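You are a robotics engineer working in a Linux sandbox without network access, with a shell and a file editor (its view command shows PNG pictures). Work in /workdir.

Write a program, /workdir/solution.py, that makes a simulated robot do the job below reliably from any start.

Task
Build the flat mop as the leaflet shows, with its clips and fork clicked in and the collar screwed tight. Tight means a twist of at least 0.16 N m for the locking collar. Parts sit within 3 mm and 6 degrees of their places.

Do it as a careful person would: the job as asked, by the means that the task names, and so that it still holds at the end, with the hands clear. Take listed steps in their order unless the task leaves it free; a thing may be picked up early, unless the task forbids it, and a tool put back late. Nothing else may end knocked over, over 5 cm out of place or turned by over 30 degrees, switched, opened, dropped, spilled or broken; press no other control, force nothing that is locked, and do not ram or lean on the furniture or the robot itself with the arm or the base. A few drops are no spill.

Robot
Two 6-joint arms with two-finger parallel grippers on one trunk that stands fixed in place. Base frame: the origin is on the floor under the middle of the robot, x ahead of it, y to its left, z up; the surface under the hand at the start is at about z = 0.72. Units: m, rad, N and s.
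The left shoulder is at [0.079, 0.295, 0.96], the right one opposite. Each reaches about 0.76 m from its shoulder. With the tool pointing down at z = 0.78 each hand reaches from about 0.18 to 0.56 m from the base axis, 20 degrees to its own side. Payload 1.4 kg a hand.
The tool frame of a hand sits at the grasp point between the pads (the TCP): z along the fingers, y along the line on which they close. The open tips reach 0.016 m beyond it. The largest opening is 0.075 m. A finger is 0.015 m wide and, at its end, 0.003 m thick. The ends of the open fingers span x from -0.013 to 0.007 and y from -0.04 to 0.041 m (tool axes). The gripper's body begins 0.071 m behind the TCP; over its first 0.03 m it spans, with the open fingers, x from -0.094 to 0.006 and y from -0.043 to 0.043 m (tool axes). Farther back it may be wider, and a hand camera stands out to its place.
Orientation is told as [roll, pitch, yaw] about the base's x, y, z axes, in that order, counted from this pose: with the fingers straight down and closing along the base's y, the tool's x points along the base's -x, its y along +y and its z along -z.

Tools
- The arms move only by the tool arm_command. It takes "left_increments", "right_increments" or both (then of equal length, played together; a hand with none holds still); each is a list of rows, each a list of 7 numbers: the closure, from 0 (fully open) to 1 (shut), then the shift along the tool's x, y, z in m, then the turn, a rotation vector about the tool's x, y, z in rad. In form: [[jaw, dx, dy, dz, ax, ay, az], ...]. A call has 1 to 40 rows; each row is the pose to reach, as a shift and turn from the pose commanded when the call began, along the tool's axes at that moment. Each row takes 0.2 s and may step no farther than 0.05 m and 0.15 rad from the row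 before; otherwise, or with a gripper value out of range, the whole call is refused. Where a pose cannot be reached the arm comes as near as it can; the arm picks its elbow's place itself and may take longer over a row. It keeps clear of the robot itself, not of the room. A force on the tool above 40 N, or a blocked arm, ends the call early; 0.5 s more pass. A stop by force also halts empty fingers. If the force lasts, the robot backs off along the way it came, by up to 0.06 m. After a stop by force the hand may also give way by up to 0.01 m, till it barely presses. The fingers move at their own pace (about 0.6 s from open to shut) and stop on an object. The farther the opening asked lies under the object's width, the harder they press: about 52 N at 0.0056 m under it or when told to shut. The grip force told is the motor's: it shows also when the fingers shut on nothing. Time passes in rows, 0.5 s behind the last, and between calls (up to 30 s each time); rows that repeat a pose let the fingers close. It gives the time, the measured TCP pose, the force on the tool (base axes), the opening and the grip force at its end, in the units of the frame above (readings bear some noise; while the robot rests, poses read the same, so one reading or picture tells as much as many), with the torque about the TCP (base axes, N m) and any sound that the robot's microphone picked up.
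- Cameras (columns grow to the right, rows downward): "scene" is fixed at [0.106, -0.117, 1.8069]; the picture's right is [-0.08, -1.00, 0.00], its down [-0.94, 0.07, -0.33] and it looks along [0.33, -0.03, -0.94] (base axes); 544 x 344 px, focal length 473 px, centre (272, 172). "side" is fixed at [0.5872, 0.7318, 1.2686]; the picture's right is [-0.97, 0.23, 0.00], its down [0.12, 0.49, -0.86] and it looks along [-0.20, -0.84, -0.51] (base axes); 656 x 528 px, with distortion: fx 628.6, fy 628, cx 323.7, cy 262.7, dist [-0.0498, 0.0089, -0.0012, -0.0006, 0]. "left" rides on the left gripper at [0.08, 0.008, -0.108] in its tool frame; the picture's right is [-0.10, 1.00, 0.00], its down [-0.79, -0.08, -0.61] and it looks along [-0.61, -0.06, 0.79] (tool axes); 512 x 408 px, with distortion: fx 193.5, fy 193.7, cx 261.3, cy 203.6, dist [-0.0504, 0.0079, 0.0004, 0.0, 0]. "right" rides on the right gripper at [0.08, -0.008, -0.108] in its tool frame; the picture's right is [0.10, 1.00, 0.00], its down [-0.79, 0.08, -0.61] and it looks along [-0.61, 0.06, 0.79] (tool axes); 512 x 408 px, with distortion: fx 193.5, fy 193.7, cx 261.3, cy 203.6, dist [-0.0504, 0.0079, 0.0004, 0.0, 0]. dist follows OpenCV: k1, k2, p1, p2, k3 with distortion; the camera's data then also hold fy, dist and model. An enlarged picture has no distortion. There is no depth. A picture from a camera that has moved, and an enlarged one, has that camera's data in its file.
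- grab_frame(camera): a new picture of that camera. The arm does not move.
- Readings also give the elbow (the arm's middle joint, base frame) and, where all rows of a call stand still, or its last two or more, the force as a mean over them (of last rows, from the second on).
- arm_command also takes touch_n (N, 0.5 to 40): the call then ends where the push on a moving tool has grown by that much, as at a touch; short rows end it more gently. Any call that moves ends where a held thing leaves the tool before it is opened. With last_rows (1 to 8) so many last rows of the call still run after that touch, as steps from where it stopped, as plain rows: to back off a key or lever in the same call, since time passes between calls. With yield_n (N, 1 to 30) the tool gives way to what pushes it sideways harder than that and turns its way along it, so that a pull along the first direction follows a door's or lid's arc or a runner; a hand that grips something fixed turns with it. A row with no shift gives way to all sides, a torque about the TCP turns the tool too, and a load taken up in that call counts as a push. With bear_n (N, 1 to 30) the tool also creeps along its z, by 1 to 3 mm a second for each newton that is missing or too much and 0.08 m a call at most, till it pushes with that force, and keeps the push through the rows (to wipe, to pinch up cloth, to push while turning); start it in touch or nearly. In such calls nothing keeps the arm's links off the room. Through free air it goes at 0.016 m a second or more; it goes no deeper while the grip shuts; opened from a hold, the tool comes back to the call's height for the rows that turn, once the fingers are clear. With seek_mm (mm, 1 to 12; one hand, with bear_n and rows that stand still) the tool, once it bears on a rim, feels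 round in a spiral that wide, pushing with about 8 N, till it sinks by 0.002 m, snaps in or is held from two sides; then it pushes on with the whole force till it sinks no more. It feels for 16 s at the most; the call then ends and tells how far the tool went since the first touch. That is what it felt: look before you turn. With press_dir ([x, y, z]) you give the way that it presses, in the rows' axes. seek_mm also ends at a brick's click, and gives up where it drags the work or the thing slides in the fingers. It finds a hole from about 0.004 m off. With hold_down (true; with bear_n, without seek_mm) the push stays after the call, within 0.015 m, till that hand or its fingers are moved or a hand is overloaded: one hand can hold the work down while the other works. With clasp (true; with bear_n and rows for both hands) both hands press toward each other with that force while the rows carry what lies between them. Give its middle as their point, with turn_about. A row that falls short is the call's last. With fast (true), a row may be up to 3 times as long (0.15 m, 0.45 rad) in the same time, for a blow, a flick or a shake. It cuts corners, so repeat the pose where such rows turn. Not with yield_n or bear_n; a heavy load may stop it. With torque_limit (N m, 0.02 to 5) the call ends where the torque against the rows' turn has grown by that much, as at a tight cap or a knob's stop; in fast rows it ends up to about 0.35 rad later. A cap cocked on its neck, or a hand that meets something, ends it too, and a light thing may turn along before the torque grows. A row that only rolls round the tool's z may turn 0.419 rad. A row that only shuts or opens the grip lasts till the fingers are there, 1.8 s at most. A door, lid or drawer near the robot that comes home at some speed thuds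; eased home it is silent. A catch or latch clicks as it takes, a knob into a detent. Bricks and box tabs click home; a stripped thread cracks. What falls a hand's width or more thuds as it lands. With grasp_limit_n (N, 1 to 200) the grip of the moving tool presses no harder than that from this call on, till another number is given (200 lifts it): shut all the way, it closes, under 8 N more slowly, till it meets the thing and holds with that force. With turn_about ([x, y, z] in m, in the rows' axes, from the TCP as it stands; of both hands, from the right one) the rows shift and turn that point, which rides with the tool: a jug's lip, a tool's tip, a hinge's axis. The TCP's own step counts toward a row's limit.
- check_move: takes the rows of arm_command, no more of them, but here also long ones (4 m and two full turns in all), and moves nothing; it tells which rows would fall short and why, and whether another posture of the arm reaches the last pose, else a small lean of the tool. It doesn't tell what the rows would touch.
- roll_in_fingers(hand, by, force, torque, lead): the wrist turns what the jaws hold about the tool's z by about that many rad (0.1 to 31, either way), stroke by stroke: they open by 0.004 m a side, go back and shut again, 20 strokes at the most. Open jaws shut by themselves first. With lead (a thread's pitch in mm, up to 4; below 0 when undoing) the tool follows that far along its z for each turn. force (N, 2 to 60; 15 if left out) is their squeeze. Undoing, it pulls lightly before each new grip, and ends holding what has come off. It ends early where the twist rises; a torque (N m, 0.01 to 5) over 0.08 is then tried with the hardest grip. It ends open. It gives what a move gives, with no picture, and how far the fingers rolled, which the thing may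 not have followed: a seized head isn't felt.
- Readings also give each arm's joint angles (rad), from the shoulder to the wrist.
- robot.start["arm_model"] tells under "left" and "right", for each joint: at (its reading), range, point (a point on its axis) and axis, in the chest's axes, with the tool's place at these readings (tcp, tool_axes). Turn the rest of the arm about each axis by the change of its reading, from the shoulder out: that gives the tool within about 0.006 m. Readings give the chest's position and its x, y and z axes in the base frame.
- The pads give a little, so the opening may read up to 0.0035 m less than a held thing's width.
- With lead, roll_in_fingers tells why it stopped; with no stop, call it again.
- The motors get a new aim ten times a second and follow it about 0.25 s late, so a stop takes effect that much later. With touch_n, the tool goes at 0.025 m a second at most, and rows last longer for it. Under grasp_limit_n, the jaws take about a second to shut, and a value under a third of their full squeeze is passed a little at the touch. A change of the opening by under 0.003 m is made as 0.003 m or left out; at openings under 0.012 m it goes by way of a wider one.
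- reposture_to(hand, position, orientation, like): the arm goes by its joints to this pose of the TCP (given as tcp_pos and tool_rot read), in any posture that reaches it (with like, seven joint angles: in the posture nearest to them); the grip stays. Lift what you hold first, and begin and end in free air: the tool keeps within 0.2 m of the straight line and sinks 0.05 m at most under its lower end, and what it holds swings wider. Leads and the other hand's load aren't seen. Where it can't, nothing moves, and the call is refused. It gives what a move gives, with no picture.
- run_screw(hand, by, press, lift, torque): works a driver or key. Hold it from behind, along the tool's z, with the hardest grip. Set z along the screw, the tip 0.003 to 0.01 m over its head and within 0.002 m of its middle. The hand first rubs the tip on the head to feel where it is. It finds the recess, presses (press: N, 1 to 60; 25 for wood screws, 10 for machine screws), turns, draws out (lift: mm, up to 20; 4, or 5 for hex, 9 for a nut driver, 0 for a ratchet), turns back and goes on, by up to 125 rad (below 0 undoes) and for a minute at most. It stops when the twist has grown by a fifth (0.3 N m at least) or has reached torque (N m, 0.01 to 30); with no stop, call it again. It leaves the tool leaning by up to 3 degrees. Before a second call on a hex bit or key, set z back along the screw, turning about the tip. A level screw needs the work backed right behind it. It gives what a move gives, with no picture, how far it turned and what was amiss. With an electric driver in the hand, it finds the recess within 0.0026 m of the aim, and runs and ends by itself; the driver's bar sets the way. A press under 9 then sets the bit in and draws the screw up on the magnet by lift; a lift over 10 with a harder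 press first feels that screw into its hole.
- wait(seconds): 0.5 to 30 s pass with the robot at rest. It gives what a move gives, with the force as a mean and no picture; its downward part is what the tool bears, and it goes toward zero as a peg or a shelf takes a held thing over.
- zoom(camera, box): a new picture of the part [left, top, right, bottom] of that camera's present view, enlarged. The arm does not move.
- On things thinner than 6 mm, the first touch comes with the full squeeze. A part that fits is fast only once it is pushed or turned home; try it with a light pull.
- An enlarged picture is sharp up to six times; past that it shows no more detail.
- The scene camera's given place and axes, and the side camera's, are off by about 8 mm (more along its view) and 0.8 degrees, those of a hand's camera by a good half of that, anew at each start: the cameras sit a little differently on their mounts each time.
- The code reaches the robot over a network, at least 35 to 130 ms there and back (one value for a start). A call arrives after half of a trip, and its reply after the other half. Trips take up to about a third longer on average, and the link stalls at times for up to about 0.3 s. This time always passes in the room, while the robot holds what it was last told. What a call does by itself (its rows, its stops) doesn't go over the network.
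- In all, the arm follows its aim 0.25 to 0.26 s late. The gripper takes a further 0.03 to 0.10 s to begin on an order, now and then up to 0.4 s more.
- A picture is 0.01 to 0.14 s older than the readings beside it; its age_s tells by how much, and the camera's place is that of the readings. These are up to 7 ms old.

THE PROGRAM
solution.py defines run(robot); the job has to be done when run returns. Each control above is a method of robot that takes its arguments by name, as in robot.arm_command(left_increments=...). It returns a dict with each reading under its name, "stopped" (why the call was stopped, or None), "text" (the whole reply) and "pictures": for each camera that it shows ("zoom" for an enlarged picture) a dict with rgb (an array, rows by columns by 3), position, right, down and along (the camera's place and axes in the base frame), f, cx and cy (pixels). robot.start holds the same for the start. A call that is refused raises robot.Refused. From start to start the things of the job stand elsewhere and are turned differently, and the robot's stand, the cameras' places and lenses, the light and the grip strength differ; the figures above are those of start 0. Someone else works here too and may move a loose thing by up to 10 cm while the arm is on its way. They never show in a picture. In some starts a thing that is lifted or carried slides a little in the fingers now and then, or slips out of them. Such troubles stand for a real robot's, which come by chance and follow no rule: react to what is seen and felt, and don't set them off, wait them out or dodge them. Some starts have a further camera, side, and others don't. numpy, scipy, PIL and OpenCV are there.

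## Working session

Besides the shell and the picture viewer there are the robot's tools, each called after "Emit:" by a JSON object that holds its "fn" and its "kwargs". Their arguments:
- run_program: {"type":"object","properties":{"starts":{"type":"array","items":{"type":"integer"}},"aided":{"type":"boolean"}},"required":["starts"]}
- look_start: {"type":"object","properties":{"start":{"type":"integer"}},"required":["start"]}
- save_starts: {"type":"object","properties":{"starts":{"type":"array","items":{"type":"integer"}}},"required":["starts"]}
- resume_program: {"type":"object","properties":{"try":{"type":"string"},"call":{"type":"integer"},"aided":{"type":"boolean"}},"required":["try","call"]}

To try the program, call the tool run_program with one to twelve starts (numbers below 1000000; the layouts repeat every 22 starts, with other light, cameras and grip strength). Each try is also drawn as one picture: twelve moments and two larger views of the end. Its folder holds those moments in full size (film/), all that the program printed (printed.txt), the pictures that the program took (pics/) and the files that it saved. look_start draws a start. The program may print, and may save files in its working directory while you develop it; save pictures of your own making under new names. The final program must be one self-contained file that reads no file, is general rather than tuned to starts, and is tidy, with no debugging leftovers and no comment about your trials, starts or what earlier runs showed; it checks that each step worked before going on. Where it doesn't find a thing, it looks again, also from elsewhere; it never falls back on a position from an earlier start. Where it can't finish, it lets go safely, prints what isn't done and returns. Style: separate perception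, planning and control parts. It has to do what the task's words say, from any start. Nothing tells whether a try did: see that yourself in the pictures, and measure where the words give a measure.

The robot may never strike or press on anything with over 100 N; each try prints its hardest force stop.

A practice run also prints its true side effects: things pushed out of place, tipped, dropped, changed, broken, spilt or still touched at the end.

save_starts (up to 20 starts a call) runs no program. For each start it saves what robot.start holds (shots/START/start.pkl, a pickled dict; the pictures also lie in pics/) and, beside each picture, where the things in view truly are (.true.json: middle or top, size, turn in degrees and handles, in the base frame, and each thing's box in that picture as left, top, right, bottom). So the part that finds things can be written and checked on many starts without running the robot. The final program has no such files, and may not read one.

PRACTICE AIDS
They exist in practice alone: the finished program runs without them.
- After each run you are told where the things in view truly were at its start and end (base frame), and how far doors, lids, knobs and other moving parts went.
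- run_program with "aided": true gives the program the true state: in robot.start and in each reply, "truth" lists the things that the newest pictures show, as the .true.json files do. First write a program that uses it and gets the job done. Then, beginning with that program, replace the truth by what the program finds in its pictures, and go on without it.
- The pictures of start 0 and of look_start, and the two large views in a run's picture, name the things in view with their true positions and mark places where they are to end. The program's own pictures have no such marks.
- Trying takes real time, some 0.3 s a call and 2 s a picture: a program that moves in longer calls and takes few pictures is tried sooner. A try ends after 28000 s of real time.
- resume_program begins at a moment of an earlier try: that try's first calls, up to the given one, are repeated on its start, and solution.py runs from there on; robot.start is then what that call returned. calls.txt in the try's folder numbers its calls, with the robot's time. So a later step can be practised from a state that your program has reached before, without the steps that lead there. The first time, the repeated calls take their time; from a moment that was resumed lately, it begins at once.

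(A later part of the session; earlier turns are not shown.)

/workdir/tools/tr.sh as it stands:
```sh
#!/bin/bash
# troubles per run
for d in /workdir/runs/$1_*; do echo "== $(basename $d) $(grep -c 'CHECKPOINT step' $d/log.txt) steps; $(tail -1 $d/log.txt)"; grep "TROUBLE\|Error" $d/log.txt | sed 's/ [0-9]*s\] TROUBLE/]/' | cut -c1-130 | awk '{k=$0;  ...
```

Emit:
{"fn": "run_program", "kwargs": {"starts": [66,67,68,69,70,71,72,73,74,75], "aided": true}}

```text
start 66: the program ran to its end; ended at 1382 s after 865 calls; force stops 0; side effects: none; picture: runs/062_start66/film.png
truly, at the start (base frame, m): mop plate middle [0.462, -0.093, 0.729], turned -89.0 degrees; handle socket middle [0.645, -0.103, 0.759], turned 95.0 degrees; pivot pin middle [0.448, 0.175, 0.728], turned 70.0 degrees; handle tube middle [0.508, -0.328, 0.834], turned -101.0 degrees; cloth clip middle [0.404, 0.083, 0.73], turned 164.0 degrees; cloth clip middle [0.634, -0.046, 0.73], turned 58.0 degrees; cloth clip middle [0.571, 0.071, 0.73], turned -161.0 degrees; cloth clip middle [0.392, 0.264, 0.73], turned -153.0 degrees; swivel fork middle [0.547, 0.167, 0.736], turned -36.0 degrees; locking collar middle [0.511, -0.432, 0.733], turned 143.0 degrees; brown card box lid flap middle [0.533, 0.325, 0.721], turned to 0.0 degrees (shut 90.0, open 0.0); brown card box right lid wing middle [0.432, 0.421, 0.721], turned to 0.0 degrees (shut 90.0, open 0.0); brown card box lid middle [0.533, 0.424, 0.721], turned to 0.0 degrees (shut 90.0, open 0.0); handle stand middle [0.508, -0.328, 0.745], turned -101.0 degrees; brown card box right back ear middle [0.422, 0.528, 0.721], turned to 0.0 degrees (shut 90.0, open 0.0); brown card box left lid wing middle [0.634, 0.421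, 0.721], turned to 0.0 degrees (shut 90.0, open 0.0)
truly, at the end (base frame, m): mop plate middle [0.463, -0.096, 0.729], turned -89.0 degrees; handle socket middle [0.464, -0.096, 0.783], turned 88.0 degrees; pivot pin middle [0.464, -0.107, 0.762], turned -89.0 degrees; handle tube middle [0.464, -0.096, 0.888], turned -65.0 degrees; cloth clip middle [0.485, 0.0, 0.739], turned 169.0 degrees; cloth clip middle [0.442, -0.191, 0.739], turned -28.0 degrees; cloth clip middle [0.488, -0.19, 0.739], turned 158.0 degrees; cloth clip middle [0.439, -0.001, 0.739], turned -78.0 degrees; swivel fork middle [0.464, -0.096, 0.751], turned 91.0 degrees; locking collar middle [0.464, -0.096, 0.817], turned -171.0 degrees; brown card box right lid wing middle [0.432, 0.421, 0.721], turned to 0.0 degrees (shut 90.0, open 0.0); brown card box right back ear middle [0.422, 0.528, 0.721], turned to 0.0 degrees (shut 90.0, open 0.0); handle stand middle [0.508, -0.328, 0.745], turned -101.0 degrees; brown card box lid flap middle [0.533, 0.325, 0.721], turned to 0.0 degrees (shut 90.0, open 0.0); brown card box lid middle [0.533, 0.424, 0.721], turned to 0.0 degrees (shut 90.0, open 0.0); brown card box right side middle [0.422, 0.637, 0.721], turned to 0.0 degrees (shut 90.0, open 0.0)
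truly, parts that move: brown card box lid flap turns from 90 (shut) to 0 (open) degrees: 0 at the start, 0 to 0 on the way, 0 at the end; brown card box right lid wing turns from 90 (shut) to 0 (open) degrees: 0 at the start, 0 to 0 on the way, 0 at the end; brown card box lid turns from 90 (shut) to 0 (open) degrees: 0 at the start, 0 to 0 on the way, 0 at the end; brown card box right back ear turns from 90 (shut) to 0 (open) degrees: 0 at the start, 0 to 0 on the way, 0 at the end; brown card box left lid wing turns from 90 (shut) to 0 (open) degrees: 0 at the start, 0 to 0 on the way, 0 at the end; brown card box right side turns from 90 (shut) to 0 (open) degrees: 0 at the start, 0 to 0 on the way, 0 at the end; brown card box back wall turns from 90 (shut) to 0 (open) degrees: -0 at the start, -0 to -0 on the way, -0 at the end; brown card box left back ear turns from 90 (shut) to 0 (open) degrees: 0 at the start, 0 to 0 on the way, 0 at the end

start 67: the program ran to its end; ended at 1684 s after 1019 calls; force stops 0; side effects: none; picture: runs/062_start67/film.png
truly, at the start (base frame, m): mop plate middle [0.397, 0.024, 0.729], turned 4.0 degrees; handle socket middle [0.461, -0.096, 0.759], turned -173.0 degrees; pivot pin middle [0.461, -0.404, 0.728], turned -160.0 degrees; handle tube middle [0.426, -0.32, 0.834], turned -110.0 degrees; cloth clip middle [0.517, -0.094, 0.73], turned -105.0 degrees; cloth clip middle [0.4, 0.238, 0.73], turned 35.0 degrees; cloth clip middle [0.58, -0.03, 0.73], turned 121.0 degrees; cloth clip middle [0.587, -0.136, 0.73], turned 141.0 degrees; swivel fork middle [0.578, 0.166, 0.736], turned 140.0 degrees; locking collar middle [0.562, -0.285, 0.733], turned -62.0 degrees; handle stand middle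 [0.426, -0.32, 0.745], turned -110.0 degrees
truly, at the end (base frame, m): mop plate middle [0.398, 0.024, 0.729], turned 3.0 degrees; handle socket middle [0.398, 0.024, 0.783], turned 1.0 degrees; pivot pin middle [0.409, 0.024, 0.762], turned 4.0 degrees; handle tube middle [0.398, 0.024, 0.888], turned -18.0 degrees; cloth clip middle [0.302, 0.041, 0.739], turned 21.0 degrees; cloth clip middle [0.492, 0.052, 0.739], turned -97.0 degrees; cloth clip middle [0.494, 0.006, 0.739], turned 7.0 degrees; cloth clip middle [0.305, -0.005, 0.739], turned -126.0 degrees; swivel fork middle [0.398, 0.024, 0.751], turned 4.0 degrees; locking collar middle [0.398, 0.024, 0.817], turned 137.0 degrees; handle stand middle [0.426, -0.32, 0.745], turned -110.0 degrees; brown card box right lid wing middle [0.432, 0.421, 0.721], turned to 0.0 degrees (shut 90.0, open 0.0); brown card box right back ear middle [0.422, 0.528, 0.721], turned to 0.0 degrees (shut 90.0, open 0.0); brown card box lid flap middle [0.533, 0.325, 0.721], turned to 0.0 degrees (shut 90.0, open 0.0); brown card box lid middle [0.533, 0.424, 0.721], turned to 0.0 degrees (shut 90.0, open 0.0); brown card box right side middle [0.422, 0.637, 0.721], turned to 0.0 degrees (shut 90.0, open 0.0)
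truly, parts that move: brown card box right lid wing turns from 90 (shut) to 0 (open) degrees: 0 at the start, 0 to 0 on the way, 0 at the end; brown card box right back ear turns from 90 (shut) to 0 (open) degrees: 0 at the start, 0 to 0 on the way, 0 at the end; brown card box lid flap turns from 90 (shut) to 0 (open) degrees: 0 at the start, 0 to 0 on the way, 0 at the end; brown card box lid turns from 90 (shut) to 0 (open) degrees: 0 at the start, 0 to 0 on the way, 0 at the end; brown card box left lid wing turns from 90 (shut) to 0 (open) degrees: 0 at the start, 0 to 0 on the way, 0 at the end; brown card box right side turns from 90 (shut) to 0 (open) degrees: 0 at the start, 0 to 0 on the way, 0 at the end; brown card box back wall turns from 90 (shut) to 0 (open) degrees: -0 at the start, -0 to -0 on the way, -0 at the end

start 68: the program ran to its end; ended at 1493 s after 883 calls; force stops 0; side effects: none; picture: runs/062_start68/film.png
truly, at the start (base frame, m): mop plate middle [0.344, -0.077, 0.729], turned 164.0 degrees; handle socket middle [0.305, -0.205, 0.759], turned -100.0 degrees; pivot pin middle [0.41, 0.112, 0.728], turned -94.0 degrees; handle tube middle [0.563, -0.331, 0.834], turned -55.0 degrees; cloth clip middle [0.443, 0.187, 0.73], turned 107.0 degrees; cloth clip middle [0.54, -0.062, 0.73], turned -99.0 degrees; cloth clip middle [0.506, 0.059, 0.73], turned -36.0 degrees; cloth clip middle [0.643, 0.147, 0.73], turned -79.0 degrees; swivel fork middle [0.727, 0.165, 0.736], turned 65.0 degrees; locking collar middle [0.342, -0.33, 0.733], turned -22.0 degrees; brown card box right lid wing middle [0.432, 0.421, 0.721], turned to 0.0 degrees (shut 90.0, open 0.0); brown card box lid flap middle [0.533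, 0.325, 0.721], turned to 0.0 degrees (shut 90.0, open 0.0)
truly, at the end (base frame, m): mop plate middle [0.343, -0.076, 0.729], turned 164.0 degrees; handle socket middle [0.343, -0.076, 0.783], turned -19.0 degrees; pivot pin middle [0.354, -0.08, 0.762], turned -16.0 degrees; handle tube middle [0.343, -0.076, 0.888], turned -24.0 degrees; cloth clip middle [0.245, -0.072, 0.739], turned 1.0 degrees; cloth clip middle [0.44, -0.081, 0.739], turned -113.0 degrees; cloth clip middle [0.258, -0.028, 0.739], turned -25.0 degrees; cloth clip middle [0.428, -0.125, 0.739], turned -92.0 degrees; swivel fork middle [0.343, -0.076, 0.751], turned -16.0 degrees; locking collar middle [0.343, -0.076, 0.817], turned 174.0 degrees; brown card box right lid wing middle [0.432, 0.421, 0.721], turned to 0.0 degrees (shut 90.0, open 0.0); brown card box right back ear middle [0.422, 0.528, 0.721], turned to 0.0 degrees (shut 90.0, open 0.0); brown card box lid flap middle [0.533, 0.325, 0.721], turned to 0.0 degrees (shut 90.0, open 0.0); brown card box lid middle [0.533, 0.424, 0.721], turned to 0.0 degrees (shut 90.0, open 0.0); handle stand middle [0.563, -0.331, 0.745], turned -55.0 degrees
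truly, parts that move: brown card box right lid wing turns from 90 (shut) to 0 (open) degrees: 0 at the start, 0 to 0 on the way, 0 at the end; brown card box lid flap turns from 90 (shut) to 0 (open) degrees: 0 at the start, 0 to 0 on the way, 0 at the end; brown card box right back ear turns from 90 (shut) to 0 (open) degrees: 0 at the start, 0 to 0 on the way, 0 at the end; brown card box lid turns from 90 (shut) to 0 (open) degrees: 0 at the start, 0 to 0 on the way, 0 at the end; brown card box left lid wing turns from 90 (shut) to 0 (open) degrees: 0 at the start, 0 to 0 on the way, 0 at the end; brown card box left back ear turns from 90 (shut) to 0 (open) degrees: 0 at the start, 0 to 0 on the way, 0 at the end; brown card box back wall turns from 90 (shut) to 0 (open) degrees: -0 at the start, -0 to -0 on the way, -0 at the end

start 69: the program ran to its end; ended at 1488 s after 894 calls; force stops 0; side effects: none; picture: runs/062_start69/film.png
truly, at the start (base frame, m): mop plate middle [0.403, -0.062, 0.729], turned 23.0 degrees; handle socket middle [0.653, -0.113, 0.759], turned -150.0 degrees; pivot pin middle [0.33, -0.218, 0.728], turned 58.0 degrees; handle tube middle [0.451, -0.297, 0.834], turned -61.0 degrees; cloth clip middle [0.364, 0.097, 0.73], turned 165.0 degrees; cloth clip middle [0.349, 0.241, 0.73], turned -179.0 degrees; cloth clip middle [0.501, 0.12, 0.73], turned 24.0 degrees; cloth clip middle [0.586, 0.044, 0.73], turned -141.0 degrees; swivel fork middle [0.517, 0.207, 0.736], turned -153.0 degrees; locking collar middle [0.637, -0.04, 0.733], turned -137.0 degrees; handle stand middle [0.451, -0.297, 0.745], turned -61.0 degrees; brown card box lid flap middle [0.533, 0.375, 0.721], turned to 0.0 degrees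 (shut 90.0, open 0.0); brown card box right lid wing middle [0.432, 0.471, 0.721], turned to 0.0 degrees (shut 90.0, open 0.0)
truly, at the end (base frame, m): mop plate middle [0.403, -0.066, 0.729], turned 22.0 degrees; handle socket middle [0.403, -0.066, 0.783], turned -160.0 degrees; pivot pin middle [0.413, -0.062, 0.762], turned 23.0 degrees; handle tube middle [0.403, -0.066, 0.888], turned 177.0 degrees; cloth clip middle [0.324, -0.124, 0.739], turned -2.0 degrees; cloth clip middle [0.499, -0.051, 0.739], turned -78.0 degrees; cloth clip middle [0.482, -0.009, 0.739], turned 163.0 degrees; cloth clip middle [0.306, -0.081, 0.739], turned 103.0 degrees; swivel fork middle [0.403, -0.066, 0.751], turned -157.0 degrees; locking collar middle [0.403, -0.066, 0.817], turned -83.0 degrees; handle stand middle [0.451, -0.297, 0.745], turned -61.0 degrees; brown card box right lid wing middle [0.432, 0.471, 0.721], turned to 0.0 degrees (shut 90.0, open 0.0); brown card box right back ear middle [0.422, 0.578, 0.721], turned to 0.0 degrees (shut 90.0, open 0.0); brown card box lid flap middle [0.533, 0.375, 0.721], turned to 0.0 degrees (shut 90.0, open 0.0); brown card box lid middle [0.533, 0.474, 0.721], turned to 0.0 degrees (shut 90.0, open 0.0)
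truly, parts that move: brown card box lid flap turns from 90 (shut) to 0 (open) degrees: 0 at the start, 0 to 0 on the way, 0 at the end; brown card box right lid wing turns from 90 (shut) to 0 (open) degrees: 0 at the start, 0 to 0 on the way, 0 at the end; brown card box right back ear turns from 90 (shut) to 0 (open) degrees: 0 at the start, 0 to 0 on the way, 0 at the end; brown card box lid turns from 90 (shut) to 0 (open) degrees: 0 at the start, 0 to 0 on the way, 0 at the end; brown card box left lid wing turns from 90 (shut) to 0 (open) degrees: 0 at the start, 0 to 0 on the way, 0 at the end; brown card box back wall turns from 90 (shut) to 0 (open) degrees: -0 at the start, -0 to -0 on the way, -0 at the end

start 70: the program ran to its end; ended at 1582 s after 959 calls; force stops 0; side effects: none; picture: runs/062_start70/film.png
truly, at the start (base frame, m): mop plate middle [0.327, -0.039, 0.729], turned 84.0 degrees; handle socket middle [0.417, -0.226, 0.759], turned -175.0 degrees; pivot pin middle [0.534, -0.099, 0.728], turned -76.0 degrees; handle tube middle [0.57, -0.392, 0.834], turned -75.0 degrees; cloth clip middle [0.567, -0.214, 0.73], turned -41.0 degrees; cloth clip middle [0.364, 0.199, 0.73], turned 118.0 degrees; cloth clip middle [0.68, 0.001, 0.73], turned -25.0 degrees; cloth clip middle [0.599, -0.056, 0.73], turned 176.0 degrees; swivel fork middle [0.487, -0.194, 0.736], turned 62.0 degrees; locking collar middle [0.575, -0.298, 0.733], turned -55.0 degrees; handle stand middle [0.57, -0.392, 0.745], turned -75.0 degrees; brown card box lid flap middle [0.533, 0.275, 0.721], turned to 0.0 degrees (shut 90.0, open 0.0); brown card box right lid wing middle [0.432, 0.371, 0.721], turned to 0.0 degrees (shut 90.0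, open 0.0); leaflet middle [0.735, -0.418, 0.853], turned -88.0 degrees; brown card box lid middle [0.533, 0.374, 0.721], turned to 0.0 degrees (shut 90.0, open 0.0)
truly, at the end (base frame, m): mop plate middle [0.325, -0.04, 0.729], turned 83.0 degrees; handle socket middle [0.325, -0.04, 0.783], turned 81.0 degrees; pivot pin middle [0.327, -0.029, 0.762], turned 83.0 degrees; handle tube middle [0.326, -0.04, 0.888], turned 112.0 degrees; cloth clip middle [0.337, -0.137, 0.739], turned 166.0 degrees; cloth clip middle [0.292, -0.132, 0.739], turned 157.0 degrees; cloth clip middle [0.359, 0.051, 0.739], turned -11.0 degrees; cloth clip middle [0.313, 0.057, 0.739], turned -144.0 degrees; swivel fork middle [0.325, -0.04, 0.751], turned 83.0 degrees; locking collar middle [0.325, -0.04, 0.817], turned -23.0 degrees; brown card box right lid wing middle [0.432, 0.371, 0.721], turned to 0.0 degrees (shut 90.0, open 0.0); brown card box right back ear middle [0.422, 0.478, 0.721], turned to 0.0 degrees (shut 90.0, open 0.0); brown card box right side middle [0.422, 0.587, 0.721], turned to 0.0 degrees (shut 90.0, open 0.0); brown card box lid middle [0.533, 0.374, 0.721], turned to 0.0 degrees (shut 90.0, open 0.0); brown card box lid flap middle [0.533, 0.275, 0.721], turned to 0.0 degrees (shut 90.0, open 0.0); handle stand middle [0.569, -0.392, 0.745], turned -75.0 degrees
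truly, parts that move: brown card box lid flap turns from 90 (shut) to 0 (open) degrees: 0 at the start, 0 to 0 on the way, 0 at the end; brown card box right lid wing turns from 90 (shut) to 0 (open) degrees: 0 at the start, 0 to 0 on the way, 0 at the end; brown card box lid turns from 90 (shut) to 0 (open) degrees: 0 at the start, 0 to 0 on the way, 0 at the end; brown card box right back ear turns from 90 (shut) to 0 (open) degrees: 0 at the start, 0 to 0 on the way, 0 at the end; brown card box right side turns from 90 (shut) to 0 (open) degrees: 0 at the start, 0 to 0 on the way, 0 at the end; brown card box back wall turns from 90 (shut) to 0 (open) degrees: -0 at the start, -0 to -0 on the way, -0 at the end; brown card box left lid wing turns from 90 (shut) to 0 (open) degrees: 0 at the start, 0 to 0 on the way, 0 at the end

start 71: the program ran to its end; ended at 1524 s after 911 calls; force stops 0; side effects: none; picture: runs/062_start71/film.png
truly, at the start (base frame, m): mop plate middle [0.41, -0.107, 0.729], turned -168.0 degrees; handle socket middle [0.645, -0.304, 0.759], turned -56.0 degrees; pivot pin middle [0.613, -0.089, 0.728], turned -143.0 degrees; handle tube middle [0.481, -0.281, 0.834], turned -56.0 degrees; cloth clip middle [0.5, 0.135, 0.73], turned -147.0 degrees; cloth clip middle [0.541, 0.057, 0.73], turned 12.0 degrees; cloth clip middle [0.621, 0.057, 0.73], turned -107.0 degrees; cloth clip middle [0.575, 0.197, 0.73], turned -5.0 degrees; swivel fork middle [0.367, 0.061, 0.736], turned 71.0 degrees; locking collar middle [0.305, -0.239, 0.733], turned -25.0 degrees; handle stand middle [0.481, -0.281, 0.745], turned -56.0 degrees; brown card box lid flap middle [0.533, 0.375, 0.721], turned to 0.0 degrees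 (shut 90.0, open 0.0)
truly, at the end (base frame, m): mop plate middle [0.41, -0.108, 0.729], turned -168.0 degrees; handle socket middle [0.41, -0.108, 0.783], turned 9.0 degrees; pivot pin middle [0.421, -0.106, 0.762], turned 12.0 degrees; handle tube middle [0.41, -0.108, 0.888], turned 169.0 degrees; cloth clip middle [0.312, -0.105, 0.739], turned -8.0 degrees; cloth clip middle [0.322, -0.15, 0.739], turned 35.0 degrees; cloth clip middle [0.508, -0.11, 0.739], turned -127.0 degrees; cloth clip middle [0.498, -0.066, 0.739], turned 17.0 degrees; swivel fork middle [0.41, -0.108, 0.751], turned 12.0 degrees; locking collar middle [0.41, -0.108, 0.817], turned -161.0 degrees; brown card box right lid wing middle [0.432, 0.471, 0.721], turned to 0.0 degrees (shut 90.0, open 0.0); handle stand middle [0.481, -0.281, 0.745], turned -56.0 degrees; brown card box right back ear middle [0.422, 0.578, 0.721], turned to 0.0 degrees (shut 90.0, open 0.0); brown card box lid flap middle [0.533, 0.375, 0.721], turned to 0.0 degrees (shut 90.0, open 0.0); brown card box lid middle [0.533, 0.474, 0.721], turned to 0.0 degrees (shut 90.0, open 0.0)
truly, parts that move: brown card box lid flap turns from 90 (shut) to 0 (open) degrees: 0 at the start, 0 to 0 on the way, 0 at the end; brown card box right lid wing turns from 90 (shut) to 0 (open) degrees: 0 at the start, 0 to 0 on the way, 0 at the end; brown card box right back ear turns from 90 (shut) to 0 (open) degrees: 0 at the start, 0 to 0 on the way, 0 at the end; brown card box lid turns from 90 (shut) to 0 (open) degrees: 0 at the start, 0 to 0 on the way, 0 at the end; brown card box left lid wing turns from 90 (shut) to 0 (open) degrees: 0 at the start, 0 to 0 on the way, 0 at the end; brown card box back wall turns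 from 90 (shut) to 0 (open) degrees: -0 at the start, -0 to -0 on the way, -0 at the end; brown card box left back ear turns from 90 (shut) to 0 (open) degrees: 0 at the start, 0 to 0 on the way, 0 at the end

start 72: the program ran to its end; ended at 1452 s after 894 calls; force stops 0; side effects: none; picture: runs/062_start72/film.png
truly, at the start (base frame, m): mop plate middle [0.381, -0.115, 0.729], turned 94.0 degrees; handle socket middle [0.628, -0.184, 0.759], turned 112.0 degrees; pivot pin middle [0.631, -0.264, 0.728], turned 134.0 degrees; handle tube middle [0.573, -0.366, 0.834], turned -100.0 degrees; cloth clip middle [0.566, 0.207, 0.73], turned 59.0 degrees; cloth clip middle [0.406, 0.22, 0.73], turned -93.0 degrees; cloth clip middle [0.542, 0.095, 0.73], turned 176.0 degrees; cloth clip middle [0.479, -0.163, 0.73], turned -109.0 degrees; swivel fork middle [0.373, 0.114, 0.736], turned 57.0 degrees; locking collar middle [0.404, -0.406, 0.733], turned 50.0 degrees; brown card box lid flap middle [0.533, 0.275, 0.721], turned to 0.0 degrees (shut 90.0, open 0.0); brown card box right lid wing middle [0.432, 0.371, 0.721], turned to 0.0 degrees (shut 90.0, open 0.0); brown card box lid middle [0.533, 0.374, 0.721], turned to 0.0 degrees (shut 90.0, open 0.0); handle stand middle [0.573, -0.366, 0.745], turned -100.0 degrees; brown card box right back ear middle [0.422, 0.478, 0.721], turned to 0.0 degrees (shut 90.0, open 0.0); brown card box left lid wing middle [0.634, 0.371, 0.721], turned to 0.0 degrees (shut 90.0, open 0.0)
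truly, at the end (base frame, m): mop plate middle [0.376, -0.115, 0.729], turned 93.0 degrees; handle socket middle [0.377, -0.115, 0.783], turned 89.0 degrees; pivot pin middle [0.377, -0.126, 0.762], turned -88.0 degrees; handle tube middle [0.377, -0.115, 0.888], turned -76.0 degrees; cloth clip middle [0.404, -0.209, 0.739], turned -111.0 degrees; cloth clip middle [0.349, -0.021, 0.739], turned -113.0 degrees; cloth clip middle [0.395, -0.019, 0.739], turned -46.0 degrees; cloth clip middle [0.358, -0.211, 0.739], turned -56.0 degrees; swivel fork middle [0.377, -0.115, 0.751], turned 92.0 degrees; locking collar middle [0.377, -0.115, 0.817], turned -152.0 degrees; brown card box right lid wing middle [0.432, 0.371, 0.721], turned to 0.0 degrees (shut 90.0, open 0.0); brown card box right back ear middle [0.422, 0.478, 0.721], turned to 0.0 degrees (shut 90.0, open 0.0); brown card box right side middle [0.422, 0.587, 0.721], turned to 0.0 degrees (shut 90.0, open 0.0); brown card box lid middle [0.533, 0.374, 0.721], turned to 0.0 degrees (shut 90.0, open 0.0); brown card box lid flap middle [0.533, 0.275, 0.721], turned to 0.0 degrees (shut 90.0, open 0.0); brown card box back wall middle [0.533, 0.478, 0.721], turned to -0.0 degrees (shut 90.0, open 0.0)
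truly, parts that move: brown card box lid flap turns from 90 (shut) to 0 (open) degrees: 0 at the start, 0 to 0 on the way, 0 at the end; brown card box right lid wing turns from 90 (shut) to 0 (open) degrees: 0 at the start, 0 to 0 on the way, 0 at the end; brown card box lid turns from 90 (shut) to 0 (open) degrees: 0 at the start, 0 to 0 on the way, 0 at the end; brown card box right back ear turns from 90 (shut) to 0 (open) degrees: 0 at the start, 0 to 0 on the way, 0 at the end; brown card box left lid wing turns from 90 (shut) to 0 (open) degrees: 0 at the start, 0 to 0 on the way, 0 at the end; brown card box right side turns from 90 (shut) to 0 (open) degrees: 0 at the start, 0 to 0 on the way, 0 at the end; brown card box back wall turns from 90 (shut) to 0 (open) degrees: -0 at the start, -0 to -0 on the way, -0 at the end; brown card box left back ear turns from 90 (shut) to 0 (open) degrees: 0 at the start, 0 to 0 on the way, 0 at the end

start 73: the program ran to its end; ended at 1451 s after 866 calls; force stops 0; side effects: none; picture: runs/062_start73/film.png
truly, at the start (base frame, m): mop plate middle [0.409, -0.045, 0.729], turned 0.0 degrees; handle socket middle [0.421, -0.249, 0.759], turned -46.0 degrees; pivot pin middle [0.436, -0.326, 0.728], turned 151.0 degrees; handle tube middle [0.575, -0.222, 0.834], turned -80.0 degrees; cloth clip middle [0.392, 0.312, 0.73], turned 156.0 degrees; cloth clip middle [0.629, 0.0, 0.73], turned 110.0 degrees; cloth clip middle [0.495, 0.203, 0.73], turned -143.0 degrees; cloth clip middle [0.546, 0.108, 0.73], turned 71.0 degrees; swivel fork middle [0.356, 0.185, 0.736], turned 109.0 degrees; locking collar middle [0.477, -0.187, 0.733], turned 83.0 degrees; handle stand middle [0.575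, -0.222, 0.745], turned -80.0 degrees; brown card box lid flap middle [0.583, 0.425, 0.721], turned to 0.0 degrees (shut 90.0, open 0.0); brown card box right lid wing middle [0.482, 0.521, 0.721], turned to 0.0 degrees (shut 90.0, open 0.0)
truly, at the end (base frame, m): mop plate middle [0.408, -0.042, 0.729], turned 0.0 degrees; handle socket middle [0.408, -0.042, 0.783], turned 177.0 degrees; pivot pin middle [0.42, -0.042, 0.762], turned 0.0 degrees; handle tube middle [0.408, -0.042, 0.888], turned -48.0 degrees; cloth clip middle [0.313, -0.064, 0.739], turned 4.0 degrees; cloth clip middle [0.313, -0.018, 0.739], turned -10.0 degrees; cloth clip middle [0.503, -0.02, 0.739], turned -26.0 degrees; cloth clip middle [0.503, -0.066, 0.739], turned 59.0 degrees; swivel fork middle [0.408, -0.042, 0.751], turned 0.0 degrees; locking collar middle [0.408, -0.042, 0.817], turned 146.0 degrees; brown card box right lid wing middle [0.482, 0.521, 0.721], turned to 0.0 degrees (shut 90.0, open 0.0)
truly, parts that move: brown card box lid flap turns from 90 (shut) to 0 (open) degrees: 0 at the start, 0 to 0 on the way, 0 at the end; brown card box right lid wing turns from 90 (shut) to 0 (open) degrees: 0 at the start, 0 to 0 on the way, 0 at the end; brown card box lid turns from 90 (shut) to 0 (open) degrees: 0 at the start, 0 to 0 on the way, 0 at the end; brown card box left lid wing turns from 90 (shut) to 0 (open) degrees: 0 at the start, 0 to 0 on the way, 0 at the end; brown card box right back ear turns from 90 (shut) to 0 (open) degrees: 0 at the start, 0 to 0 on the way, 0 at the end; brown card box back wall turns from 90 (shut) to 0 (open) degrees: -0 at the start, -0 to -0 on the way, -0 at the end

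start 74: the program ran to its end; ended at 1332 s after 804 calls; force stops 0; side effects: none; picture: runs/062_start74/film.png
truly, at the start (base frame, m): mop plate middle [0.458, -0.11, 0.729], turned -90.0 degrees; handle socket middle [0.581, 0.0, 0.759], turned -130.0 degrees; pivot pin middle [0.658, -0.214, 0.728], turned -69.0 degrees; handle tube middle [0.444, -0.36, 0.834], turned -91.0 degrees; cloth clip middle [0.45, 0.165, 0.73], turned -40.0 degrees; cloth clip middle [0.363, 0.098, 0.73], turned 134.0 degrees; cloth clip middle [0.436, 0.078, 0.73], turned 141.0 degrees; cloth clip middle [0.36, -0.254, 0.73], turned 141.0 degrees; swivel fork middle [0.651, 0.039, 0.736], turned -74.0 degrees; locking collar middle [0.574, -0.237, 0.733], turned 83.0 degrees; brown card box right back ear middle [0.422, 0.478, 0.721], turned to 0.0 degrees (shut 90.0, open 0.0); brown card box right lid wing middle [0.432, 0.371, 0.721], turned to 0.0 degrees (shut 90.0, open 0.0); handle stand middle [0.444, -0.36, 0.745], turned -91.0 degrees; brown card box right side middle [0.422, 0.587, 0.721], turned to 0.0 degrees (shut 90.0, open 0.0); brown card box back wall middle [0.533, 0.478, 0.721], turned to -0.0 degrees (shut 90.0, open 0.0); brown card box lid middle [0.533, 0.374, 0.721], turned to 0.0 degrees (shut 90.0, open 0.0)
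truly, at the end (base frame, m): mop plate middle [0.455, -0.112, 0.729], turned -91.0 degrees; handle socket middle [0.455, -0.112, 0.783], turned -93.0 degrees; pivot pin middle [0.455, -0.123, 0.762], turned -90.0 degrees; handle tube middle [0.455, -0.112, 0.888], turned -70.0 degrees; cloth clip middle [0.479, -0.017, 0.739], turned 147.0 degrees; cloth clip middle [0.431, -0.207, 0.739], turned 163.0 degrees; cloth clip middle [0.433, -0.017, 0.739], turned -21.0 degrees; cloth clip middle [0.477, -0.207, 0.739], turned 151.0 degrees; swivel fork middle [0.455, -0.112, 0.751], turned 90.0 degrees; locking collar middle [0.455, -0.112, 0.817], turned 172.0 degrees; handle stand middle [0.444, -0.36, 0.745], turned -91.0 degrees; brown card box right lid wing middle [0.432, 0.371, 0.721], turned to 0.0 degrees (shut 90.0, open 0.0); brown card box right back ear middle [0.422, 0.478, 0.721], turned to 0.0 degrees (shut 90.0, open 0.0); brown card box right side middle [0.422, 0.587, 0.721], turned to 0.0 degrees (shut 90.0, open 0.0); brown card box lid middle [0.533, 0.374, 0.721], turned to 0.0 degrees (shut 90.0, open 0.0); brown card box lid flap middle [0.533, 0.275, 0.721], turned to 0.0 degrees (shut 90.0, open 0.0)
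truly, parts that move: brown card box right back ear turns from 90 (shut) to 0 (open) degrees: 0 at the start, 0 to 0 on the way, 0 at the end; brown card box right lid wing turns from 90 (shut) to 0 (open) degrees: 0 at the start, 0 to 0 on the way, 0 at the end; brown card box right side turns from 90 (shut) to 0 (open) degrees: 0 at the start, 0 to 0 on the way, 0 at the end; brown card box back wall turns from 90 (shut) to 0 (open) degrees: -0 at the start, -0 to -0 on the way, -0 at the end; brown card box lid turns from 90 (shut) to 0 (open) degrees: 0 at the start, 0 to 0 on the way, 0 at the end; brown card box lid flap turns from 90 (shut) to 0 (open) degrees: 0 at the start, 0 to 0 on the way, 0 at the end; brown card box left lid wing turns from 90 (shut) to 0 (open) degrees: 0 at the start, 0 to 0 on the way, 0 at the end; brown card box left back ear turns from 90 (shut) to 0 (open) degrees: 0 at the start, 0 to 0 on the way, 0 at the end

start 75: the program ran to its end; ended at 1361 s after 840 calls; force stops 0; side effects: none; picture: runs/062_start75/film.png
truly, at the start (base frame, m): mop plate middle [0.349, -0.416, 0.729], turned -74.0 degrees; handle socket middle [0.532, -0.322, 0.759], turned -126.0 degrees; pivot pin middle [0.479, -0.39, 0.728], turned -84.0 degrees; handle tube middle [0.538, -0.509, 0.834], turned -92.0 degrees; cloth clip middle [0.366, -0.18, 0.73], turned 18.0 degrees; cloth clip middle [0.54, -0.169, 0.73], turned 156.0 degrees; cloth clip middle [0.621, -0.262, 0.73], turned 28.0 degrees; cloth clip middle [0.349, -0.102, 0.73], turned 5.0 degrees; swivel fork middle [0.559, 0.054, 0.736], turned -9.0 degrees; locking collar middle [0.589, -0.41, 0.733], turned 11.0 degrees; handle stand middle [0.538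, -0.509, 0.745], turned -92.0 degrees; brown card box lid flap middle [0.533, 0.175, 0.721], turned to 0.0 degrees (shut 90.0, open 0.0); brown card box right lid wing middle [0.432, 0.271, 0.721], turned to 0.0 degrees (shut 90.0, open 0.0); brown card box lid middle [0.533, 0.274, 0.721], turned to 0.0 degrees (shut 90.0, open 0.0)
truly, at the end (base frame, m): mop plate middle [0.336, -0.417, 0.729], turned -77.0 degrees; handle socket middle [0.336, -0.417, 0.783], turned -80.0 degrees; pivot pin middle [0.339, -0.428, 0.762], turned -77.0 degrees; handle tube middle [0.336, -0.417, 0.888], turned 133.0 degrees; cloth clip middle [0.335, -0.514, 0.739], turned 6.0 degrees; cloth clip middle [0.338, -0.319, 0.739], turned 174.0 degrees; cloth clip middle [0.293, -0.329, 0.739], turned -58.0 degrees; cloth clip middle [0.379, -0.504, 0.739], turned 61.0 degrees; swivel fork middle [0.336, -0.417, 0.751], turned -77.0 degrees; locking collar middle [0.336, -0.417, 0.817], turned 12.0 degrees; brown card box right back ear middle [0.422, 0.378, 0.721], turned to 0.0 degrees (shut 90.0, open 0.0); brown card box right lid wing middle [0.432, 0.271, 0.721], turned to 0.0 degrees (shut 90.0, open 0.0); brown card box right side middle [0.422, 0.487, 0.721], turned to 0.0 degrees (shut 90.0, open 0.0); brown card box back wall middle [0.533, 0.378, 0.721], turned to -0.0 degrees (shut 90.0, open 0.0); brown card box right front ear middle [0.422, 0.597, 0.721], turned to -0.0 degrees (shut 90.0, open 0.0); brown card box lid middle [0.533, 0.274, 0.721], turned to 0.0 degrees (shut 90.0, open 0.0)
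truly, parts that move: brown card box lid flap turns from 90 (shut) to 0 (open) degrees: 0 at the start, 0 to 0 on the way, 0 at the end; brown card box right lid wing turns from 90 (shut) to 0 (open) degrees: 0 at the start, 0 to 0 on the way, 0 at the end; brown card box lid turns from 90 (shut) to 0 (open) degrees: 0 at the start, 0 to 0 on the way, 0 at the end; brown card box right back ear turns from 90 (shut) to 0 (open) degrees: 0 at the start, 0 to 0 on the way, 0 at the end; brown card box right side turns from 90 (shut) to 0 (open) degrees: 0 at the start, 0 to 0 on the way, 0 at the end; brown card box back wall turns from 90 (shut) to 0 (open) degrees: -0 at the start, -0 to -0 on the way, -0 at the end; brown card box right front ear turns from 90 (shut) to 0 (open) degrees: -0 at the start, -0 to -0 on the way, -0 at the end; brown card box left lid wing turns from 90 (shut) to 0 (open) degrees: 0 at the start, 0 to 0 on the way, 0 at the end
```

```bash
cd /workdir; tools/tr.sh 062; grep -h "VERDICT" runs/06[012]*/log.txt | cut -c1-420; grep -h "taken a twist" runs/062*/log.txt
```

```text
== 062_start66 9 steps; [864 85s] END

== 062_start67 10 steps; [1018 117s] END
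[365] the pin is not seen in the fingers 
== 062_start68 9 steps; [882 73s] END

== 062_start69 10 steps; [893 102s] END
[216] the fingers missed the clip 
== 062_start70 10 steps; [958 101s] END
[69] the fingers missed the clip 
== 062_start71 10 steps; [910 106s] END
[249] the fork is not where it was 
== 062_start72 9 steps; [893 77s] END

== 062_start73 9 steps; [865 93s] END

== 062_start74 9 steps; [803 79s] END

== 062_start75 9 steps; [839 83s] END

[845 94s] VERDICT so [ 0  0 54] y-3 t0 | pi [11 -1 33] y0 t3 | tu [  0  -1 159] y0 t0 | cl [-95 -23  10] y0 t0 | cl [94 22 10] y0 t0 | cl [ 95 -24  10] y0 t0 | cl [-96  23  10] y0 t0 | fo [ 0  0 22] y-1 t0 | co [ 0  0 88] y0 t0 latched True
[937 93s] VERDICT so [ 0  0 54] y-2 t0 | pi [-11   0  33] y-1 t3 | tu [  0  -1 159] y0 t0 | cl [95 24 10] y0 t0 | cl [-96  22  10] y0 t0 | cl [ 96 -23  10] y0 t0 | cl [-95 -24  10] y0 t0 | fo [ 0  0 22] y-1 t0 | co [ 0  0 88] y0 t0 latched True
[868 71s] VERDICT so [ 0 -1 54] y-2 t0 | pi [12  0 33] y0 t2 | tu [  0   0 159] y0 t0 | cl [-95 -23  10] y0 t0 | cl [ 95 -23  10] y0 t0 | cl [-95  22  10] y0 t0 | cl [95 22 10] y0 t0 | fo [ 0  0 22] y0 t0 | co [ 0 -1 88] y0 t0 latched True
[1103 101s] VERDICT so [ 0  0 54] y-2 t0 | pi [10  0 33] y1 t4 | tu [  0   0 159] y0 t0 | cl [-95  23  10] y0 t0 | cl [-95 -24  10] y0 t0 | cl [95 24 10] y0 t0 | cl [ 94 -23  10] y0 t0 | fo [ 0  0 22] y0 t0 | co [ 0  0 88] y0 t0 latched True
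[819 82s] VERDICT so [ 0  0 54] y-1 t0 | pi [-11  -1  33] y0 t3 | tu [  0   0 159] y0 t0 | cl [95 23 10] y0 t0 | cl [-95  23  10] y0 t0 | cl [-95 -23  10] y0 t0 | cl [ 95 -23  10] y0 t0 | fo [ 0  0 22] y1 t0 | co [ 0  0 88] y0 t0 latched True
[925 79s] VERDICT so [ 0 -1 54] y-2 t0 | pi [-11  -1  33] y0 t3 | tu [  0   0 159] y0 t0 | cl [95 22 10] y0 t0 | cl [ 95 -24  10] y0 t0 | cl [-95  23  10] y0 t0 | cl [-95 -23  10] y0 t0 | fo [ 0  0 22] y1 t0 | co [ 0 -1 88] y0 t0 latched True
[819 83s] VERDICT so [ 0  0 54] y-3 t0 | pi [11  0 33] y0 t2 | tu [  0   0 159] y0 t0 | cl [-96 -23  10] y0 t0 | cl [ 94 -24  10] y0 t0 | cl [95 22 10] y0 t0 | cl [-95  23  10] y0 t0 | fo [ 0  0 22] y0 t0 | co [ 0  0 88] y0 t0 latched True
[909 110s] VERDICT so [ 0  1 54] y-3 t0 | pi [11  0 33] y-1 t2 | tu [  0   0 159] y0 t0 | cl [-95 -24  10] y0 t0 | cl [95 24 10] y0 t0 | cl [-95  22  10] y0 t0 | cl [ 95 -22  10] y0 t0 | fo [ 0  0 22] y0 t0 | co [ 0  1 88] y0 t0 latched True
[911 74s] VERDICT so [ 0  0 54] y-3 t0 | pi [12  0 33] y0 t3 | tu [  0   0 159] y0 t0 | cl [ 95 -23  10] y0 t0 | cl [-95 -23  10] y0 t0 | cl [95 22 10] y0 t0 | cl [-95  23  10] y0 t0 | fo [ 0  0 22] y0 t0 | co [ 0  0 88] y0 t0 latched True
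[1473 153s] VERDICT so [ 0  0 54] y-3 t0 | pi [12  0 33] y0 t4 | tu [  0   1 159] y0 t0 | cl [ 95 -22  10] y0 t0 | cl [-94 -23  10] y0 t0 | cl [-95  23  10] y0 t0 | cl [95 24 10] y0 t0 | fo [ 0  0 22] y0 t0 | co [ 0  0 88] y0 t0 latched True
[1002 106s] VERDICT so [ 0  0 54] y-3 t0 | pi [-11   0  33] y0 t2 | tu [  0   0 159] y0 t0 | cl [-95 -22  10] y0 t0 | cl [94 22 10] y0 t0 | cl [ 95 -24  10] y0 t0 | cl [-95  24  10] y0 t0 | fo [ 0  0 22] y0 t0 | co [ 0  0 88] y0 t0 latched True
[960 90s] VERDICT so [ 0  0 54] y-2 t0 | pi [10  0 33] y0 t4 | tu [ -1   0 159] y0 t0 | cl [94 23 10] y0 t0 | cl [-96  22  10] y0 t0 | cl [ 95 -23  10] y0 t0 | cl [-95 -24  10] y0 t0 | fo [ 0  0 22] y0 t0 | co [ 0  0 88] y0 t0 latched True
[908 137s] VERDICT so [ 1  0 54] y0 t0 | pi [11  1 33] y1 t3 | tu [  1   0 159] y0 t0 | cl [96 24 10] y0 t0 | cl [-95  22  10] y0 t0 | cl [ 96 -22  10] y0 t0 | cl [-95 -24  10] y0 t0 | fo [ 0  0 22] y0 t0 | co [ 1  0 88] y0 t0 latched True
[937 87s] VERDICT so [ 0  0 54] y-2 t0 | pi [-11   1  33] y0 t3 | tu [  0   0 159] y0 t0 | cl [-94 -22  10] y0 t0 | cl [ 95 -23  10] y0 t0 | cl [95 23 10] y0 t0 | cl [-94  24  10] y0 t0 | fo [ 0  0 22] y0 t0 | co [ 0  0 88] y0 t0 latched True
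[933 105s] VERDICT so [ 0  0 54] y-3 t0 | pi [11  0 33] y0 t3 | tu [  0   0 159] y0 t0 | cl [-95 -22  10] y0 t0 | cl [95 23 10] y0 t0 | cl [-95  23  10] y0 t0 | cl [ 96 -23  10] y0 t0 | fo [ 0  0 22] y0 t0 | co [ 0  0 88] y0 t0 latched True
[973 105s] VERDICT so [ 0  0 54] y-3 t0 | pi [-12   0  33] y0 t3 | tu [  0   0 159] y0 t0 | cl [-96 -23  10] y0 t0 | cl [ 94 -24  10] y0 t0 | cl [-95  23  10] y0 t0 | cl [95 22 10] y0 t0 | fo [ 0  0 22] y0 t0 | co [ 0  0 88] y0 t0 latched True
[970 90s] VERDICT so [ 0  0 54] y-3 t0 | pi [-10  -1  33] y1 t4 | tu [  0   0 159] y0 t0 | cl [-95  22  10] y0 t0 | cl [ 96 -23  10] y0 t0 | cl [95 23 10] y0 t0 | cl [-95 -24  10] y0 t0 | fo [ 0  0 22] y0 t0 | co [ 0  0 88] y0 t0 latched True
[969 113s] VERDICT so [ 0  1 54] y-4 t0 | pi [-12   0  33] y0 t3 | tu [  0   1 159] y0 t0 | cl [ 95 -22  10] y0 t0 | cl [96 24 10] y0 t0 | cl [-95  23  10] y0 t0 | cl [-95 -24  10] y0 t0 | fo [ 1  1 22] y0 t0 | co [ 0  1 88] y0 t0 latched True
[973 103s] VERDICT so [ 0  0 54] y-4 t0 | pi [-11   1  33] y-1 t2 | tu [  0   0 159] y0 t0 | cl [ 95 -23  10] y0 t0 | cl [-95 -23  10] y0 t0 | cl [-95  24  10] y0 t0 | cl [96 23 10] y0 t0 | fo [ 0  0 22] y-1 t0 | co [ 0  0 88] y0 t0 latched True
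[864 85s] VERDICT so [ 0  1 54] y-3 t0 | pi [11  1 33] y0 t3 | tu [  0   1 159] y0 t0 | cl [-96  24  10] y0 t0 | cl [ 95 -23  10] y0 t0 | cl [94 23 10] y0 t0 | cl [-95 -22  10] y0 t0 | fo [ 0  1 22] y0 t0 | co [ 0  1 88] y0 t0 latched True
[1018 117s] VERDICT so [ 0  0 54] y-2 t0 | pi [11 -1 33] y1 t3 | tu [  0   0 159] y0 t0 | cl [-95  22  10] y0 t0 | cl [95 23 10] y0 t0 | cl [ 95 -23  10] y0 t0 | cl [-94 -24  10] y0 t0 | fo [ 0  0 22] y1 t0 | co [ 0  0 88] y0 t0 latched True
[882 73s] VERDICT so [ 0  0 54] y-2 t0 | pi [-12   1  33] y0 t3 | tu [  0   0 159] y0 t0 | cl [95 23 10] y0 t0 | cl [-95 -22  10] y0 t0 | cl [ 95 -23  10] y0 t0 | cl [-95  24  10] y0 t0 | fo [ 0  0 22] y0 t0 | co [ 0  0 88] y0 t0 latched True
[893 102s] VERDICT so [ 0  0 54] y-2 t0 | pi [11  0 33] y1 t3 | tu [  0   0 159] y0 t0 | cl [-95 -24  10] y0 t0 | cl [ 95 -22  10] y0 t0 | cl [95 23 10] y0 t0 | cl [-96  22  10] y0 t0 | fo [ 0  0 22] y0 t0 | co [ 0  0 88] y0 t0 latched True
[958 101s] VERDICT so [ 0  0 54] y-2 t0 | pi [11 -1 33] y0 t3 | tu [  0  -1 159] y0 t0 | cl [-95 -24  10] y0 t0 | cl [-95  22  10] y0 t0 | cl [ 94 -23  10] y0 t0 | cl [95 24 10] y0 t0 | fo [ 0  0 22] y0 t0 | co [ 0  0 88] y0 t0 latched True
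[910 106s] VERDICT so [ 0  0 54] y-3 t0 | pi [-11   0  33] y0 t3 | tu [  0   0 159] y0 t0 | cl [ 95 -23  10] y0 t0 | cl [95 23 10] y0 t0 | cl [-95  22  10] y0 t0 | cl [-95 -23  10] y0 t0 | fo [ 0  0 22] y0 t0 | co [ 0  0 88] y0 t0 latched True
[893 77s] VERDICT so [ 0 -1 54] y-4 t0 | pi [-11   0  33] y-1 t3 | tu [  0  -1 159] y0 t0 | cl [-95 -23  10] y0 t0 | cl [95 22 10] y0 t0 | cl [ 95 -24  10] y0 t0 | cl [-95  23  10] y0 t0 | fo [ 0 -1 22] y-1 t0 | co [ 0 -1 88] y0 t0 latched True
[865 93s] VERDICT so [ 0  0 54] y-3 t0 | pi [12  0 33] y0 t2 | tu [  0   0 159] y0 t0 | cl [-95 -22  10] y0 t0 | cl [-95  24  10] y0 t0 | cl [95 22 10] y0 t0 | cl [ 95 -24  10] y0 t0 | fo [ 0  0 22] y0 t0 | co [ 0  0 88] y0 t0 latched True
[803 79s] VERDICT so [ 0  0 54] y-2 t0 | pi [11  0 33] y1 t2 | tu [  0   0 159] y0 t0 | cl [-95  22  10] y0 t0 | cl [ 95 -22  10] y0 t0 | cl [-95 -24  10] y0 t0 | cl [95 24 10] y0 t0 | fo [ 0  0 22] y1 t0 | co [ 0  0 88] y0 t0 latched True
[839 83s] VERDICT so [ 0  0 54] y-3 t0 | pi [11  0 33] y0 t3 | tu [  0   0 159] y0 t0 | cl [ 94 -23  10] y0 t0 | cl [-95  24  10] y0 t0 | cl [-95 -22  10] y0 t0 | cl [94 22 10] y0 t0 | fo [ 0  0 22] y0 t0 | co [ 0  0 88] y0 t0 latched True
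[831 80s] PRINT The collar has taken a twist of 0.23 N m.
[987 110s] PRINT The collar has taken a twist of 0.24 N m.
[849 69s] PRINT The collar has taken a twist of 0.23 N m.
[859 95s] PRINT The collar has taken a twist of 0.23 N m.
[923 96s] PRINT The collar has taken a twist of 0.25 N m.
[842 96s] PRINT The collar has taken a twist of 0.26 N m.
[841 71s] PRINT The collar has taken a twist of 0.23 N m.
[845 88s] PRINT The collar has taken a twist of 0.23 N m.
[759 69s] PRINT The collar has taken a twist of 0.23 N m.
[786 77s] PRINT The collar has taken a twist of 0.25 N m.
```

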